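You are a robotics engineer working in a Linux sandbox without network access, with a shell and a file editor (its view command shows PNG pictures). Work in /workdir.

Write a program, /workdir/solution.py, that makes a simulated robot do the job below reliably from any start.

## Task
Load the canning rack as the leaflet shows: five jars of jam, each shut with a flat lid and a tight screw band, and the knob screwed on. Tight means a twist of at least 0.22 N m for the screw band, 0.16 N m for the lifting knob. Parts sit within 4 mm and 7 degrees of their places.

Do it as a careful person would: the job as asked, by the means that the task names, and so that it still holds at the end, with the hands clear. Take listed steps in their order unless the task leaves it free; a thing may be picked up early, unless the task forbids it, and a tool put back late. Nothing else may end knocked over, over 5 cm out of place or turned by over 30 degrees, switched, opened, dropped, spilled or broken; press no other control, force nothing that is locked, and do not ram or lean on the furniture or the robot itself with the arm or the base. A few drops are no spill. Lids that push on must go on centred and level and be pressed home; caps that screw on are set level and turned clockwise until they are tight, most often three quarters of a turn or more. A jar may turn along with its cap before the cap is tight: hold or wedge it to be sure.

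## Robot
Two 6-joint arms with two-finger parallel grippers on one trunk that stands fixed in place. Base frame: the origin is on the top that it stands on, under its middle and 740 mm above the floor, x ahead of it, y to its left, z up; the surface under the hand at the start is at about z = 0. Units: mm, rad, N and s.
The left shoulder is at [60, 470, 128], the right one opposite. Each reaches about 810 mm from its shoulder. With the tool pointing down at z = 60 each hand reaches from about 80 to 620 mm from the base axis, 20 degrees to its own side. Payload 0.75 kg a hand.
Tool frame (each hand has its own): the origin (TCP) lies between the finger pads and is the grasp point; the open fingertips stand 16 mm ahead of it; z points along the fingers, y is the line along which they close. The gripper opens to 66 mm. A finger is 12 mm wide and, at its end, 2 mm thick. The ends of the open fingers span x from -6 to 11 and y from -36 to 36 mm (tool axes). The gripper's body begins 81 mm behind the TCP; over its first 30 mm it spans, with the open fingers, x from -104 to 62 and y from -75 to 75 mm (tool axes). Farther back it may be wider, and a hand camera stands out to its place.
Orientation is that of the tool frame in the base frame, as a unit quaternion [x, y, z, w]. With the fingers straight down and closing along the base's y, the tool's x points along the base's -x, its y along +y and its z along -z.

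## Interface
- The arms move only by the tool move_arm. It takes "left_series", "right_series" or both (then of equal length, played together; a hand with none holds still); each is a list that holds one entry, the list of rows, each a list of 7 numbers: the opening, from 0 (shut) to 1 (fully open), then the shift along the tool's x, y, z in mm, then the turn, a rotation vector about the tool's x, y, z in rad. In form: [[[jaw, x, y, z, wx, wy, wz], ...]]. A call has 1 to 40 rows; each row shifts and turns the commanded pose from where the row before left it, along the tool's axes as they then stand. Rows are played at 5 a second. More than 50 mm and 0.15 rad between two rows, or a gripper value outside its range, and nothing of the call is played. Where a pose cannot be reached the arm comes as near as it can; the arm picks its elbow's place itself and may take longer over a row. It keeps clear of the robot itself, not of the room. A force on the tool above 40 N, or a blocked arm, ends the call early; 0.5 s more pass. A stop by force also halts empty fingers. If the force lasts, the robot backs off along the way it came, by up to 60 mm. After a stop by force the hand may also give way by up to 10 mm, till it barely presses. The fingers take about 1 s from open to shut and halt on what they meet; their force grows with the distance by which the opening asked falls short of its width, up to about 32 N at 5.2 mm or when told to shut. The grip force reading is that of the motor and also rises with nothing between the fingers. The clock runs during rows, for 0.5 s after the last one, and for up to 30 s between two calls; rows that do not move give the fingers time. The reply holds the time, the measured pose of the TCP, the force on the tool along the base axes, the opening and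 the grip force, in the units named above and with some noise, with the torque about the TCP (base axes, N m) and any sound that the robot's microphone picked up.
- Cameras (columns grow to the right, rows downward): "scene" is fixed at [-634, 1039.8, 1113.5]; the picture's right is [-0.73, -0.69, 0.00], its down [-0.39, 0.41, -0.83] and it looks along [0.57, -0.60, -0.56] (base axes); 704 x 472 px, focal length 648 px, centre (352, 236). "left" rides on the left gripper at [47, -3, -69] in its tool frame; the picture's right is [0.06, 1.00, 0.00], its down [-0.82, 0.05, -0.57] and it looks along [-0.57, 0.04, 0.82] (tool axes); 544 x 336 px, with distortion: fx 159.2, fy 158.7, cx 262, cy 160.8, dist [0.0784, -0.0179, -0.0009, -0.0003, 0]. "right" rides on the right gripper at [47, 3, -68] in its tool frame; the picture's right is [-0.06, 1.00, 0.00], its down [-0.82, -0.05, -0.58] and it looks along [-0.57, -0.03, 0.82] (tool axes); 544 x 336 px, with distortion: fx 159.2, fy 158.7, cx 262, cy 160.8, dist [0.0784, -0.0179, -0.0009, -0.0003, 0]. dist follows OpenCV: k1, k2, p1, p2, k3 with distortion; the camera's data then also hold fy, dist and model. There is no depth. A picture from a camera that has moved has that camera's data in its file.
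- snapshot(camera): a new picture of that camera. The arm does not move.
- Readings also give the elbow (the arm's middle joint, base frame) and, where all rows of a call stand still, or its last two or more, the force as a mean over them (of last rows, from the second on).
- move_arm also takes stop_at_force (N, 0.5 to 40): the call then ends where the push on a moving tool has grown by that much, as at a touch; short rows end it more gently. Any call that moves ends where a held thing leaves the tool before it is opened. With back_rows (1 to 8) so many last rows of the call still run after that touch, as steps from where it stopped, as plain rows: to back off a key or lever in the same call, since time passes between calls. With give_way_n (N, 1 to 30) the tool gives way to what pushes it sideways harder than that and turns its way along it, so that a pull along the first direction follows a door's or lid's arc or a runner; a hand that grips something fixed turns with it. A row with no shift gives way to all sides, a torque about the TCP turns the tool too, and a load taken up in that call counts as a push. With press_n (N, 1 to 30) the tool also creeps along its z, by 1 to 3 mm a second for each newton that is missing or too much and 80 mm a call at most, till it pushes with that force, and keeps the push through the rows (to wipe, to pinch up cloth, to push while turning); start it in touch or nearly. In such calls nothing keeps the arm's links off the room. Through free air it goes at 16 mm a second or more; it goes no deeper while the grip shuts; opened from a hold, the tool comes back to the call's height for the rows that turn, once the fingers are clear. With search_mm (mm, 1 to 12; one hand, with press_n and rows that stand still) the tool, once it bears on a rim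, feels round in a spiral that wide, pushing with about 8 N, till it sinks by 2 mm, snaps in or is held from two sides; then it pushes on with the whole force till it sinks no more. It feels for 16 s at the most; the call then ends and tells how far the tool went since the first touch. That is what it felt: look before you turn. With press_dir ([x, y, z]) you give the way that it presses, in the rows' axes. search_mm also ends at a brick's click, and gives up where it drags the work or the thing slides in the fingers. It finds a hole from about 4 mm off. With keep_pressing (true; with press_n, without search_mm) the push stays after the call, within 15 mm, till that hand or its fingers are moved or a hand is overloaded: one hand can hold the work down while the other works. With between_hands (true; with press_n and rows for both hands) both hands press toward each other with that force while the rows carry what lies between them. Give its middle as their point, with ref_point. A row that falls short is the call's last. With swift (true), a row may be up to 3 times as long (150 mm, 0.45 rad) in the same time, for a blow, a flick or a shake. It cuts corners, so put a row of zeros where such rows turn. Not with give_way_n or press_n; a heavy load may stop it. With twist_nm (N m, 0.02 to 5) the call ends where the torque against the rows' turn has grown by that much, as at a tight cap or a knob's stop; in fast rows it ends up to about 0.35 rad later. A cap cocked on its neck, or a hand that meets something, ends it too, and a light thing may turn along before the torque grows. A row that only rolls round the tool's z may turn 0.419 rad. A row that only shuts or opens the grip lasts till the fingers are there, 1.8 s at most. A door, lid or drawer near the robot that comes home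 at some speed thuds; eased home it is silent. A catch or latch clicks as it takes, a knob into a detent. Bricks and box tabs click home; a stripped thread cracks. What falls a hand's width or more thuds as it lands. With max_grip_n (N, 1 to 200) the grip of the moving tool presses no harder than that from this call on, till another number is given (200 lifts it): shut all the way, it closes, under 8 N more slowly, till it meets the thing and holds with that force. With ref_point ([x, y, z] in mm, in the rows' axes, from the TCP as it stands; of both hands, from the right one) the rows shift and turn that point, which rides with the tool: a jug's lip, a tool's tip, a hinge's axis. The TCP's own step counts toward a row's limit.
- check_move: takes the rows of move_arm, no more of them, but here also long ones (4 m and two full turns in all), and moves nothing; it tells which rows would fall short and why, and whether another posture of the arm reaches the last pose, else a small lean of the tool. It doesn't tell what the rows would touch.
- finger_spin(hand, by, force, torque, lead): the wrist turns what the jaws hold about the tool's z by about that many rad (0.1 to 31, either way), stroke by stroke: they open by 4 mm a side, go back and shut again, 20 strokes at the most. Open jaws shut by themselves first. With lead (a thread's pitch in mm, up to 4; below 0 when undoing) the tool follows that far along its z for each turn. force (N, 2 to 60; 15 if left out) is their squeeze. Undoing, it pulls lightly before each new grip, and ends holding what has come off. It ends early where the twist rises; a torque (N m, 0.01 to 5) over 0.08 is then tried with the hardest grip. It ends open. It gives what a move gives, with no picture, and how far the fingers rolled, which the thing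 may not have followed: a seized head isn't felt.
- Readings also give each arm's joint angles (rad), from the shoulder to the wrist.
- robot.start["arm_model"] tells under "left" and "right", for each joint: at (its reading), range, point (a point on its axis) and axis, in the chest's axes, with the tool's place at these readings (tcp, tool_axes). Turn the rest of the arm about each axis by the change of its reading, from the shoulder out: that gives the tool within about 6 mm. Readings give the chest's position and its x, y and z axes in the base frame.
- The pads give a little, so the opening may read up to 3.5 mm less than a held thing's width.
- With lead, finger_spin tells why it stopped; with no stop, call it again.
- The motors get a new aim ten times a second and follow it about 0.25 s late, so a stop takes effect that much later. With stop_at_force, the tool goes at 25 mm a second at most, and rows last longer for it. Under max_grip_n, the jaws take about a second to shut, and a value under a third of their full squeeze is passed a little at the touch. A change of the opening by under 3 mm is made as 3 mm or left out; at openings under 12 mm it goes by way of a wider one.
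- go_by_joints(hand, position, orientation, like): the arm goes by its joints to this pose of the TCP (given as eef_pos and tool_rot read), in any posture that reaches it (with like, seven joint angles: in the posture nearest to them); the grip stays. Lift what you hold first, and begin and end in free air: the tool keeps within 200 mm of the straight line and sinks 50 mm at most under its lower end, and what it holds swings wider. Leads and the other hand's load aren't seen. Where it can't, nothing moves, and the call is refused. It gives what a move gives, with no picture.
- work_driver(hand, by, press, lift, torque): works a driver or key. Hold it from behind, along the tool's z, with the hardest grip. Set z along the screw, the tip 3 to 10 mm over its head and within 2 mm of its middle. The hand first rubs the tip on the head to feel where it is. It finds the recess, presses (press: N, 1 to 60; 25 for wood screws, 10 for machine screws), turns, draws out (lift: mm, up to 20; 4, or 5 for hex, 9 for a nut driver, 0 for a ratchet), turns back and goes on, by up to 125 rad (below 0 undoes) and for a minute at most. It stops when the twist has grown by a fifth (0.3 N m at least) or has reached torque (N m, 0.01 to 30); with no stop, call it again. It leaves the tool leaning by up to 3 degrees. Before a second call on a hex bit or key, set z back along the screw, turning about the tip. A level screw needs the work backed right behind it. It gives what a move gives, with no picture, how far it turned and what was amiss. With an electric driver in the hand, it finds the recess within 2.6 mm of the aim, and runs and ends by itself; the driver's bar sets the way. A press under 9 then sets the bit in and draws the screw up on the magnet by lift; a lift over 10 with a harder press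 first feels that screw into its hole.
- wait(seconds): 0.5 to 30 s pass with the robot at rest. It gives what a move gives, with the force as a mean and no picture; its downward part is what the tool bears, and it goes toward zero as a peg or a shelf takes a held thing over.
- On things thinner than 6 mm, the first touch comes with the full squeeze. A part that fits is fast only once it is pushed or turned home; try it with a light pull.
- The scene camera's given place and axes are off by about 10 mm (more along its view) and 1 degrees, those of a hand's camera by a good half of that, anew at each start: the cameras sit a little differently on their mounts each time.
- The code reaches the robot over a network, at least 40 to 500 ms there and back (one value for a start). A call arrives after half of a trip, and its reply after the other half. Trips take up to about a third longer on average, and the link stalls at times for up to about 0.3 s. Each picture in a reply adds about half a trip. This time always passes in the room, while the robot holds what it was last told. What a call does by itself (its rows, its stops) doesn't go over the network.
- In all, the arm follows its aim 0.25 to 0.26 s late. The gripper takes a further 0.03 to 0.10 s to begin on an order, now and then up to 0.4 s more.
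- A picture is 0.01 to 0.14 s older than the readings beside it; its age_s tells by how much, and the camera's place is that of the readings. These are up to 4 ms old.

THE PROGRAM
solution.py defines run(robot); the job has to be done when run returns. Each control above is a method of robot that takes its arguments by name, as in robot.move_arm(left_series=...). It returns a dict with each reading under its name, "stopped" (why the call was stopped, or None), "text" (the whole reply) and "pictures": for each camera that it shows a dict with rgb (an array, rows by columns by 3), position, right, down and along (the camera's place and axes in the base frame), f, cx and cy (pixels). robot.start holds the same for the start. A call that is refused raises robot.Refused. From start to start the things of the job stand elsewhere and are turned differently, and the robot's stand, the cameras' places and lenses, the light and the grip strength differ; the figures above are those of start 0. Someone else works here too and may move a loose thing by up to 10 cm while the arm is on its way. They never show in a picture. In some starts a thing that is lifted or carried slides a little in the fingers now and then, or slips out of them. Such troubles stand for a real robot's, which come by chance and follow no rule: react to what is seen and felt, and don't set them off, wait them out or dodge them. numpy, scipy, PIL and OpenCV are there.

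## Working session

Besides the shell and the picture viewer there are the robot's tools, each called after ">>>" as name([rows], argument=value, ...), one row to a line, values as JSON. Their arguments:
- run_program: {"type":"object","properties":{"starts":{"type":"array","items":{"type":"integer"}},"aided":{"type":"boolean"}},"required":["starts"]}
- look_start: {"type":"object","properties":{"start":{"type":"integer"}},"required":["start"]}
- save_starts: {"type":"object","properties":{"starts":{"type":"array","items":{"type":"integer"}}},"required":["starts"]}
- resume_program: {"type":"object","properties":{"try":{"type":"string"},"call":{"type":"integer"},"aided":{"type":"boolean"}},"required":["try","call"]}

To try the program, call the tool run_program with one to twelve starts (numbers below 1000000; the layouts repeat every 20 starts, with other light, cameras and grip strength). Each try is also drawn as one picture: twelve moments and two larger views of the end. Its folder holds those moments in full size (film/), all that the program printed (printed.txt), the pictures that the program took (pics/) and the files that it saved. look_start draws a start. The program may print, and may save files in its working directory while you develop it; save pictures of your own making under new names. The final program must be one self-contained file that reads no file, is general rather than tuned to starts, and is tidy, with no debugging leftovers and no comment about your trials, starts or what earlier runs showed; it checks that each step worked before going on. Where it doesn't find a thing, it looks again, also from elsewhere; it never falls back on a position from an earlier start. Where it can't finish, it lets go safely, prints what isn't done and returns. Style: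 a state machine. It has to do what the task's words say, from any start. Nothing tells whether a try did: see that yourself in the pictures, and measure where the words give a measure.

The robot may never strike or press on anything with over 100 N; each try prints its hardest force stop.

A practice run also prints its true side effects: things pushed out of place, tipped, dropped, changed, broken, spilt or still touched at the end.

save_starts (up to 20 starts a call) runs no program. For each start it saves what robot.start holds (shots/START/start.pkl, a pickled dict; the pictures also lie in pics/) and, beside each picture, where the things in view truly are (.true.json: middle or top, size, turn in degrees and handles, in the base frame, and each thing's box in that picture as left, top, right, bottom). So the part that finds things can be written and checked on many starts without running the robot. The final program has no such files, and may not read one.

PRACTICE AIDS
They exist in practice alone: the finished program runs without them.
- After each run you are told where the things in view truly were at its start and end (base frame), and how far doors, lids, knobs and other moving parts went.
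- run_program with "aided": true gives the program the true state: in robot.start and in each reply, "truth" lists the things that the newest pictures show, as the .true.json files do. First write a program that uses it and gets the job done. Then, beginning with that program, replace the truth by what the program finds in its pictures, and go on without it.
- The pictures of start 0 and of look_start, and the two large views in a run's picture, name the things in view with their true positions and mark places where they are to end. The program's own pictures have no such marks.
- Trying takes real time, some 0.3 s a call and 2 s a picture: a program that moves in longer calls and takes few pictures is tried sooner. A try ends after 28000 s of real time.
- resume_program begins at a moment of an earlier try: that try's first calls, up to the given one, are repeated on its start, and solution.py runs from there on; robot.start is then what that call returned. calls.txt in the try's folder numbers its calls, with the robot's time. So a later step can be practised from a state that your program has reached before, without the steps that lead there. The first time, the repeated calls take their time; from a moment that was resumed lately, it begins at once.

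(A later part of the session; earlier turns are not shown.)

```bash
cd /workdir; ls; ls dev; wc -l dev/p*.py dev/core.py
```

```text
dev
pics
runs
shots
solution.py
start0
v
__pycache__
aims.py
bias.py
build.py
calib.py
core.py
data.py
dettest.py
dims.py
downstat.py
drop.py
dropsum.py
dry.py
e1.py
ed.py
exp.py
fallen.pkl
fallentest.py
final_033.py
final_candidate.py
findtest.py
findviews.pkl
finger.pkl
fingerba.py
fric.py
full.py
geo.py
harness.py
head.txt
heldstat.py
hues.py
ins.py
kin.py
kinfit.pkl
kinfit.py
kinobs.pkl
knobset.py
knobtest.py
knobviews.pkl
kt1.pkl
kt1.py
kt2.py
kt3.py
lagdata.py
lagfit.py
layouts.pkl
lib0.py
lidR.npy
liddata.py
lids.pkl
lidshow.py
lidstat.py
lidtest.py
lidview.py
mounts.pkl
nomtest.py
nomtest2.py
offsets.pkl
old10
old11
old12
old13
old6
old7
old8
old9
old_job.txt
p1_base.py
p2_arm.py
p3_view.py
p4_things.py
p5_hand.py
p6_job.py
pics.py
pr.sh
rack0.py
rack1.py
rack2.py
rackposes.pkl
racks.pkl
racktest.py
rec.py
release.py
replay.py
res.py
routetest.py
sheet.py
slips.py
sm.sh
t1.py
t2.py
t3.py
t4.py
t5.py
t6.py
twiststat.py
upset.py
upviews.pkl
vis0.py
wants.py
   111 dev/p1_base.py
   236 dev/p2_arm.py
   299 dev/p3_view.py
   268 dev/p4_things.py
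   229 dev/p5_hand.py
   951 dev/p6_job.py
     7 dev/pics.py
  2094 dev/core.py
  4195 total
```

```bash
cd /workdir; sed -n 1,420p dev/p6_job.py
```

```text
# ---------------------------------------------------------------- the job

SLOT_RADIUS, RING_TOP, POST_TOP, POST_WIDTH = 70.0, 31.0, 100.0, 11.0
THREAD_LEAD, BAND_TRAVEL = 4.0, 5.0
KNOB_LEAD, KNOB_THREAD = 1.25, 12 * np.pi  # its sinking in one turn, and the turn that takes it down the post
BAND_TWIST, KNOB_TWIST = 0.52, 0.3  # N m as read, well over what the job asks, since the readings hold friction
TIP = np.array([2.6, 0.0, 16.0])
CLEAR = 145.0
MOST_TRIES = 10
EMPTY, JARRED, LIDDED, STARTED, SEATED, TIGHT = range(6)

# Its arm; how far below its top the fingertips go; the grip in N; how far its top rests above the rim
# (or the post's tip) that takes it. Counted from that rest: the height for a last look, the height from
# which it goes straight down, and how far past its rest the hand aims.
Handling = namedtuple("Handling", "side depth grip rest hover entry beyond")
HANDLING = {JAR: Handling("right", 30.0, 200, 0.0, 50.0, 25.0, 2.0), LID: Handling("left", 4.5, 12, 2.5, 30.0, 9.0, -2.2),
            BAND: Handling("left", 11.0, 200, 9.5, 32.0, 9.0, 1.5), KNOB: Handling("right", 15.0, 200, 23.5, 50.0, 3.0, 2.0)}
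STRETCH = {"left": ((70, 20), (640, 580)), "right": ((40, -540), (640, -60))}
OUTLOOKS = {"left": [(230, 150, 0), (370, 170, 0), (370, 330, 0), (230, 330, 0), (380, 450, 0), (240, 240, -1.5), (300, 400, 1.4)],
            "right": [(180, -250, 0), (340, -280, 0), (420, -330, 0), (260, -400, 0), (330, -180, 0), (200, -280, 1.8), (340, -380, -1.2)]}
PARK = {"left": (290, 370, 215), "right": (290, -370, 215)}
WORK_SPOT, FRONT_RING = np.array([208.0, -36.0]), -0.41
NUDGES = [(0, 0), (0, 0), (1.5, 0), (-1.5, 0), (0, 1.5), (0, -1.5)]


def holding_jar(jar, way):
    """The tool's pose that pinches a jar's body, coming in low from the side that way points to."""
    return reaching(hand_axes(way + np.pi, np.pi / 2 - 0.42), [2.6, 0, 11], [*jar[:2, 3], 44])


def turning_band(jar, way):
    """The tool's pose that pinches a jar's band, leaning away from the hand that holds the jar."""
    return reaching(hand_axes(way + 0.08, 0.47), [2.6, 0, 13], [*jar[:2, 3], 69])


class Slot:
    """A wire ring of the rack, or its post: how far it is loaded and screwed, and where each arm has seen its rim."""

    def __init__(self, place):
        self.place, self.stage, self.rims = place, EMPTY, {}
        self.shifts, self.turned, self.borne = 0, 0.0, 0.0


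class Job:
    """The state machine: each state is a method that returns the next one."""

    def __init__(self, robot):
        self.hands = {side: Hand(robot, side) for side in ("left", "right")}
        self.left, self.right = self.hands.values()
        self.slots = [Slot(SLOT_RADIUS * level(np.pi / 2 + i * 2 * np.pi / 5) + JAR.top * UP) for i in range(5)]
        self.post = Slot(POST_TOP * UP)
        self.loose = {kind: [] for kind in HANDLING}
        self.taken = {kind: [] for kind in HANDLING}
        self.fallen, self.mishaps = [], []
        self.rack = self.kind = self.slot = self.thing = self.fall = None
        self.hand, self.resume = self.right, self.fit_cameras
        self.tries = Counter()

    @property
    def troubles(self):
        return Trouble, self.left.robot.Refused, np.linalg.LinAlgError

    # ---- where things are

    @property
    def seat(self):
        """The pose that the thing of the present step is to have."""
        return raised(self.rim(self.slot, self.hand), HANDLING[self.kind].rest)

    def other(self, hand):
        return self.left if hand is self.right else self.right

    def rim(self, slot, hand):
        """The pose of the rim of the slot's jar, or of the post's tip, as this hand knows it."""
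        return slot.rims.get(hand.side, slot.rims.get("right", frame(origin=apply(self.rack, slot.place))))

    def note(self, kind, view, *guesses):
        """Updates the list of loose things of a kind from a view of the hand's side of the table and round the guesses."""
        corners = np.array([*STRETCH[self.hand.side], *(g[:2, 3] + by for g in guesses for by in (-70, 70))])
        margin = np.array([0, 60 * bool(self.mishaps)])  # what was dropped may have rolled
        low, high = corners.min(0) - margin, corners.max(0) + margin
        found = [f for f in find_things(kind, view, low, high, *guesses) if apart(f[0], self.rack) > PLATE_RADIUS]
        for pose, quality in found:
            quality -= np.linalg.norm(view.eye - pose[:3, 3]) / 1500
            near = [t for t in self.loose[kind] if apart(t[0], pose) < 0.8 * kind.width]
            if all(quality > q for _, q in near):
                self.forget(kind, pose)
                self.loose[kind].append((pose, quality))
        if kind is JAR and self.mishaps:
            fallen = find_fallen_jars(self.without_jars(view), low - [60, 0], high + [60, 0])
            self.fallen = fallen + [old for old in self.fallen if all(np.linalg.norm(old - new) > 45 for new in fallen)]
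        return [pose for pose, _ in found]

    def without_jars(self, view):
        """The view without the jars that are known to stand on the table or in the rack."""
        view = copy(view)
        for top in [pose for pose, _ in self.loose[JAR]] + [self.rim(s, self.right) for s in self.slots if s.stage > EMPTY]:
            view.hide(top, JAR.width / 2 + 1, JAR.height)
        return view

    def glimpses(self):
        """The places near the rack where the knob may be, but hasn't been seen from close by."""
        return [pose for pose, quality in self.loose[KNOB] if quality < 1 and apart(pose, self.rack) < 280]

    def forget(self, kind, pose):
        self.loose[kind] = [t for t in self.loose[kind] if apart(t[0], pose) >= 0.8 * kind.width]

    def see_rack(self, view):
        """The rack's pose in a view, or None. It takes more holes to bear out a move than a rack at rest."""
        best, most = None, 0.0
        for guess in [self.rack, *likely_racks(view, self.rack[:2, 3])]:
            rack, count = track_rack(view, guess, (4, 4, 1.5, 0.006, 0.006, 0.03))
            move, spots = self.rack_move(rack), len(dark_spots(view, (-65, -65), (65, 65), rack))
            score = count * np.interp(move, (5, 30), (1, 0.8))
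            if score > most and count >= (max(10, 0.35 * spots) if move < 6 else max(25, 0.45 * spots)):
                best, most = rack, score
        print('    rack', round(most), None if best is None else difference(best, self.rack))  #dbg
        return best

    def rack_move(self, rack):
        """How far the rack's rings have gone if it has this pose."""
        return max(np.linalg.norm(apply(rack, s.place) - apply(self.rack, s.place)) for s in self.slots)

    def follow_rack(self, view, exact):
        """Takes over where a view shows the rack: exactly, or only if it was moved. Tells whether it shows."""
        rack = self.see_rack(view)
        if rack is None:
            return False
        rack = frame(rot(UP * heading_of(rack[:3, 0])), rack[:3, 3] * [1, 1, 0])
        moved = self.rack_move(rack) > 6
        if moved:
            print('    RACK MOVED', difference(rack, self.rack))  #dbg
            for slot in self.slots:
                slot.rims = {side: rack @ inv(self.rack) @ rim for side, rim in slot.rims.items()}
        if moved or exact:
            self.rack = rack
        return True

    def jar_shows(self, hand, view):
        """Tells whether a view shows one of the rack's jars where it is known to be."""
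        for slot in self.slots:
            if slot.stage > EMPTY:
                kind = (JAR, LID, BAND)[min(slot.stage, STARTED) - 1]
                top = raised(self.rim(slot, hand), HANDLING[kind].rest - BAND_TRAVEL * (slot.stage > STARTED))
                seen, quality = fit_thing(kind, [view], top, [1.5, 1.5, 1, 0.01, 0.01])
                if quality > 0.6 and apart(seen, top) < 3.5:
                    return True
        return False

    # ---- how the hands get there

    def obstacles(self):
        """What stands on the table: (x, y, radius, top) each."""
        things = [(self.rim(self.post, self.right), 6, 0) if self.post.stage == EMPTY else (self.rim(self.post, self.right), 16, 22)]
        things += [(self.rim(s, self.right), 33, RING_TOP - JAR.top) for s in self.slots]
        things += [(self.rim(s, self.right), 29, 9.5 if s.stage == STARTED else 4.5) for s in self.slots if s.stage > EMPTY]
        things += [(p, kind.width / 2, 2) for kind, loose in self.loose.items() for p, _ in loose]
        things += [(frame(origin=middle), 42, 38) for middle in self.fallen]
        things += [(p, 16, -3) for p in self.taken[LID]]  # the stands of the lids
        return np.array([(*p[:2, 3], radius, p[2, 3] + more) for p, radius, more in things])

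    def carry(self, hand, pose, hover):
        """Carries what the hand holds to this far above a pose. It clears any jar unless the places of all are known."""
        sure, floor = [t for t in self.loose[JAR] if t[1] > 0.5], JAR.top
        if len(sure) + len(self.fallen) + sum(s.stage > EMPTY for s in self.slots) + (hand.kind is JAR) >= len(self.slots):
            self.loose[JAR], floor = sure, BAND.top
        hand.carry(hand.above(pose, pose[2, 3] + hover), self.obstacles(), floor)

    def clearance(self, pose, width, own):
        """How far the gripper at this pose keeps from all but the thing at own."""
        posts = [(0, 0, 52, 70), (0, 0, 40, 900), (*self.rack[:2, 3], PLATE_RADIUS + 3, PLATE_TOP)]
        posts += [(*hand.shoulder[:2], 100, 195) for hand in self.hands.values()]
        posts += [post for post in self.obstacles() if np.linalg.norm(post[:2] - own[:2, 3]) > 25]
        points, posts = apply(pose, gripper_points(width)), np.array(posts)
        gaps = np.maximum(np.linalg.norm(points[:, None, :2] - posts[:, :2], axis=2) - posts[:, 2], points[:, 2:] - posts[:, 3])
        behind = max(own[0, 3] + 45, 405) + 0.4 * points[:, 2] - points[:, 0]  # the leaflet leans behind the things
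        body = points[(points - pose[:3, 3]) @ pose[:3, 2] < -50]
        return min(gaps.min(), behind.min(), body[:, 2].min() - MAT_TOP)

    def mishaps_at(self, pose):
        return sum(apart(pose, p) < 15 and np.linalg.norm(difference(pose, p)[3:]) < 0.25 for p in self.mishaps)

    def best_heading(self, hand, pose_at, own, least=60.0):
        """The heading near the arm's own bearing at which the tool's pose is best reached and clear, or None; and its cost."""
        bearing, best = hand.bearing(own[:3, 3]), None
        lift = max(25.0, HANDLING[self.kind].depth + 8) * (own[:3, 2] if own[2, 2] > 0.85 else UP)
        for turn in sorted(np.arange(-3.0, 3.01, 0.2), key=abs):
            if 3 * abs(turn) >= least:
                break
            pose = pose_at(bearing + turn)
            cost = 3 * abs(turn) + 0.5 * max(0.0, np.linalg.norm(hand.wrist(raised(pose, 25))) - 562)
            cost += 10 * self.mishaps_at(pose)
            lifted = hand.posture(shifted(pose, lift)) if cost < least else None
            if lifted is not None and hand.posture(pose) is not None:
                gap = self.clearance(pose, FULL_OPENING, own)
                cost += 2 * max(0.0, 12 - gap) + 0.4 * max(0.0, hand.elbow_out(lifted) + 15 - ELBOW_ROOM)
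                if gap > 0 and cost < least:
                    best, least = bearing + turn, cost
        return best, least

    def best_lean(self, hand, kind, *tops):
        """The lean with which the hand best takes or sets a thing at all these poses, and its heading at the first."""
        best, least = None, 100.0
        for lean in (0.0,) if kind is KNOB else sorted(np.arange(-0.56, 0.57, 0.08).round(2), key=abs):
            cost, headings = 15 * abs(lean), []
            for top in tops:
                heading, more = self.best_heading(hand, lambda a: self.grasp(kind, top, a, lean), top, least - cost)
                cost, headings = cost + more, headings + [heading]
            if None not in headings:
                best, least = (lean, headings[0]), cost
        if best is None:
            raise Trouble(f"the {hand.side} arm can't reach the {kind.name} at {np.round(tops[0][:3, 3])}")
        return best

    def free_sweep(self, hand, own, longest):
        """The first heading and the angle of the longest clockwise stroke that the upright hand can make there."""
        headings = hand.bearing(own[:3, 3]) + np.arange(2.8, -2.81, -0.2)
        poses = [frame(hand_axes(a), own[:3, 3]) for a in headings]
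        free = [hand.posture(pose) is not None and self.clearance(pose, FULL_OPENING, own) > 5 for pose in poses]
        strokes = [(i, n) for n in range(round(longest / 0.2), 4, -1) for i in sorted(range(len(free) - n), key=lambda i: abs(i + n / 2 - 14))
                   if all(free[i:i + n + 1])]
        if not strokes:
            raise Trouble(f"the {hand.side} hand has no room to turn at {np.round(own[:2, 3])}")
        return headings[strokes[0][0]], 0.2 * strokes[0][1]

    def best_hands(self, jar):
        """The hand that holds a jar and the side that it comes from, with the most room for both hands."""
        outward, options = heading_of(jar[:3, 3] - self.rack[:3, 3]), []
        for holder, sign in ((self.left, 1), (self.right, -1)):
            for way in sign * np.arange(0.4, 2.7, 0.1):
                if abs(wrap(way - outward)) > 1.0:
                    continue
                hold, turn, turner = holding_jar(jar, way), turning_band(jar, way), self.other(holder)
                back = shifted(hold, 25 * level(way))
                postures = [holder.posture(pose, -1) for pose in (hold, back, raised(back, 110))]
                if any(q is None or q[4] > -0.2 for q in postures) or any(turner.posture(raised(turn, up)) is None for up in (0, 65)):
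                    continue
                gaps = [self.clearance(pose, FULL_OPENING, jar) for pose in (hold, back, turn)]
                options.append((np.minimum(gaps, 18).min() + 0.05 * np.minimum(gaps, 25).sum() - 3 * abs(abs(way) - 1.5), holder.side, way))
        if not options or max(options)[0] < -1:
            raise Trouble("the hands have no room at a jar")
        print('    hands', max(options))  #dbg
        return self.hands[max(options)[1]], max(options)[2]

    @staticmethod
    def grasp(kind, thing, heading, lean):
        """The tool's pose that takes the thing."""
        axes = swing(UP, thing[:3, 2]) @ hand_axes(heading, lean)
        return reaching(axes, TIP * [0.3, 1, 1] if kind is KNOB else TIP, thing[:3, 3] - HANDLING[kind].depth * thing[:3, 2])

    @staticmethod
    def setting(hand, seat, heading):
        """The tool's pose that puts what it holds at the seat."""
        axes = hand_axes(heading)
        return reaching(swing(axes @ hand.held[:3, 2], seat[:3, 2]) @ axes, hand.held[:3, 3], seat[:3, 3])

    def park(self, hand):
        pose = frame(hand_axes(0), PARK[hand.side])
        if hand.q[4] < 0:
            hand.swing_to(hand.posture(pose))
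        elif apart(hand.pose, pose) > 20:
            hand.fly(pose, CLEAR)

    def withdraw(self, hand):
        """Opens the hand and takes it out, back along its fingers and then up."""
        if hand.pose[2, 3] < CLEAR - 12:
            hand.let_go()
            if hand.q[4] < 0:
                back = shifted(hand.pose, -25 * unit(hand.pose[:3, 2] * [1, 1, 0]))
                hand.move(back, raised(back, 155 - back[2, 3]))
            else:
                hand.move(hand.eased(shifted(hand.pose, -22 * hand.pose[:3, 2])), hand.above(hand.pose, CLEAR), step=[12, 30])

    def views_of(self, hand, top, lean, heading):
        """Views of a place in the rack: from where the hand is if that is above it, and then from several sides."""
        if apart(hand.pose, top) < 25 and hand.pose[2, 3] < top[2, 3] + 85:
            yield hand.look()
        for turn, height in ((0, 45), (0.5, 60), (-0.5, 60)):
            pose = hand.within_reach(frame(hand_axes(heading + turn, lean), top[:3, 3] + height * UP))
            if pose is not None and self.clearance(pose, FULL_OPENING, top) > 3:
                hand.fly(pose, CLEAR)
                yield hand.look()

    def look_at(self, hand, kind, top, lean, heading, spread):
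        """Measures a thing in the rack from above; None if it doesn't show."""
        for view in self.views_of(hand, top, lean, heading):
            seen, quality = fit_thing(kind, [view], top, spread)
            print('    look', kind.name, seen[:3, 3].round(1), difference(seen, top)[:5], '%.2f %.2f' % (quality, face_share(kind, view, seen)))  #dbg
            if is_there(kind, view, seen, quality):
                return seen
            self.follow_rack(view, False)
        return None

    def set_down(self, hand, seat, heading, entry, beyond):
        """Lowers what the hand holds toward the seat; gives how far it is off."""
        foot = apply(hand.held, -hand.kind.height * UP)
        left = hand.lower(self.setting(hand, seat, heading), foot, entry, beyond)
        if not hand.holds():
            raise Trouble(f"the {hand.kind.name} slipped out of the fingers")
        return left

    @staticmethod
    def thread_takes(hand, sweep):
        """Turns the knob onto the post and tries it with a light pull; if it comes off, the hand turns back."""
        was = hand.pose  #dbg
        hand.play(hand.bear(4) + hand.roll(sweep))
        low = hand.pose[2, 3]
        hand.play(hand.bear(-6) + hand.still(2))
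        print('    thread', low - was[2, 3], hand.pose[:3, 3] - was[:3, 3], hand.twist, hand.width)  #dbg
        if not hand.holds():
            raise Trouble("the knob slipped out of the fingers")
        if hand.pose[2, 3] - low < 2.5:
            return True
        hand.play(hand.roll(-sweep))
        return False

    # ---- states: getting ready

    def fit_cameras(self):
        """Finds where each camera sits on its hand, and its colour cast."""
        for hand in (self.right, self.left):
            views = [hand.look()]
            for width in (40, 20, 55, 30):
                hand.set_jaw(width)
                views.append(hand.look())
                mount = find_mount(views[-3:], hand.nominal) if len(views) >= 3 else None
                if mount is not None:
                    break
            hand.set_jaw(FULL_OPENING)
            if mount is None:
                raise Trouble(f"the {hand.side} camera doesn't show its fingers")
            hand.mount, hand.cast = mount, views[0].wood_cast()
        self.resume = self.fit_arms
        return self.resume

    def fit_arms(self):
        """Finds the errors of the joint readings, by looking at the rack from several sides with each hand."""
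        sightings = []
        for hand in (self.left, self.right):
            self.park(self.other(hand))
            place, count = None, 0
            if sightings:
                place = (self.left.forward(sightings[-1][1])[0] @ sightings[-1][2])[:3, 3]
            for turn, back, height, lean in ((0, 130, 230, 0.15), (0.7, 70, 170, 0.3), (-0.7, 70, 170, 0.3), (0, 30, 200, 0.4),
                                             (0, 150, 150, 0), (0.4, 110, 240, 0.2), (-0.4, 110, 240, 0.2), (0, 190, 260, 0.3)):
                aim = np.array([330.0, -40, 0]) if place is None else place
                heading = hand.bearing(aim) + turn
                pose = hand.within_reach(frame(hand_axes(heading, lean), aim * [1, 1, 0] - back * level(heading) + height * UP))
                if pose is None or np.hypot(*pose[:2, 3]) < 190 or count >= 5:
                    continue
                hand.fly(pose, CLEAR)
                view = hand.look()
                rack = search_rack(view, (120, -220), (540, 140))
                if rack is not None and track_rack(view, rack)[1] >= 70:
                    sightings.append((hand, hand.q.copy(), inv(view.tool) @ rack))
                    place, count = rack[:3, 3], count + 1
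            if count < 3:
                raise Trouble(f"the {hand.side} hand doesn't see the rack")
        self.rack, agreeing = find_offsets([self.left, self.right], sightings)
        print("    offsets", np.degrees([self.left.offsets, self.right.offsets]).ravel(), len(sightings), self.rack[:3, 3])  #dbg
        if len(agreeing) < len(sightings) - 1 or min(map(agreeing.count, self.hands.values())) < 3:
            self.left.offsets, self.right.offsets = np.zeros((2, 6))
            raise Trouble("the sightings of the rack don't agree")
        self.resume = self.fetch_rack
        return self.resume

    def rack_spot(self, views):
        """The bare place on the table that lies nearest to where both arms work best."""
        bare = False
        for view in views:
            wood, seen, points = view.plan(view.colours["wood"], (40, -260), (540, 180), 0.0, 2.0)
            bare = bare | (seen & (wood > 0.5))
        bare |= np.linalg.norm(points[..., :2] - self.rack[:2, 3], axis=2) < PLATE_RADIUS + 6
        bare = ndimage.binary_closing(np.pad(bare, 2, "edge"), iterations=2)[2:-2, 2:-2]
        room = 2.0 * ndimage.distance_transform_edt(np.pad(bare, 1))[1:-1, 1:-1]
        off = np.linalg.norm((points[..., :2] - WORK_SPOT) * [1.5, 1], axis=2)
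        cost = off + 1.5 * np.maximum(114 - room, 0) + 30 * np.maximum(PLATE_RADIUS + 4 - room, 0)
        best = np.unravel_index(np.argmin(cost), cost.shape)
        print("    spot", points[best], room[best])  #dbg
        if room[best] < PLATE_RADIUS or off[best] > 70:
            raise Trouble("there is no bare place for the rack")
        return points[best]

    def fetch_rack(self):
        """Carries the empty rack by its post to where both arms reach all of it."""
        hand, views = self.right, []
        for x, y, heading in ((200, -40, 1.3), (200, -160, 0.9), (190, -100, 0)):
            hand.fly(frame(hand_axes(heading), (x, y, 250)), CLEAR)
            views.append(hand.look())
            self.note(JAR, views[-1])
        self.follow_rack(views[-1], True)
        spot = self.rack_spot(views)
        heading = hand.bearing(self.rack[:3, 3])

        def hold(lean):
            return reaching(hand_axes(heading, lean), TIP, apply(self.rack, 62 * UP))

        lean = next((v for v in (0, 0.1, 0.2, 0.3, 0.4) if hand.posture(raised(hold(v), 35)) is not None), 0.4)
        hand.jaw = 45 / FULL_OPENING
        hand.fly(hand.above(shifted(hold(lean), -25 * level(heading)), CLEAR), CLEAR)
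        before = self.rack
        if not self.follow_rack(hand.look(), True) or apart(self.rack, before) > 15:
            raise Trouble("the rack isn't where it was")
        hand.move(raised(hold(lean), 25), hold(lean), step=20)
        hand.settle_at(hold(lean), within=1.2)
        hand.grip(POST_WIDTH)
        taken = hand.pose
        turn = min((wrap(FRONT_RING - heading_of(self.rack[:3, :3] @ s.place)) for s in self.slots), key=abs)
        goal = nudged(self.rack, np.r_[spot - self.rack[:3, 3], 0, 0, turn])
        put = goal @ inv(self.rack) @ taken
        hand.settle_at(raised(taken, 22), within=4)
        hand.move(raised(put, 22), step=15)
        hand.settle_at(raised(put, 10), within=2)
        hand.move(raised(put, -1), step=4, free=False)
        print('    down', difference(hand.pose, put), turn)  #dbg
        self.rack = hand.pose @ inv(taken) @ self.rack
        self.withdraw(hand)
        hand.move(shifted(hand.pose, -40 * level(heading) + 25 * UP))
        if not self.follow_rack(hand.look(), True) or np.linalg.norm(difference(self.rack, goal) * [1, 1, 0, 0, 0, 100]) > 12:
```

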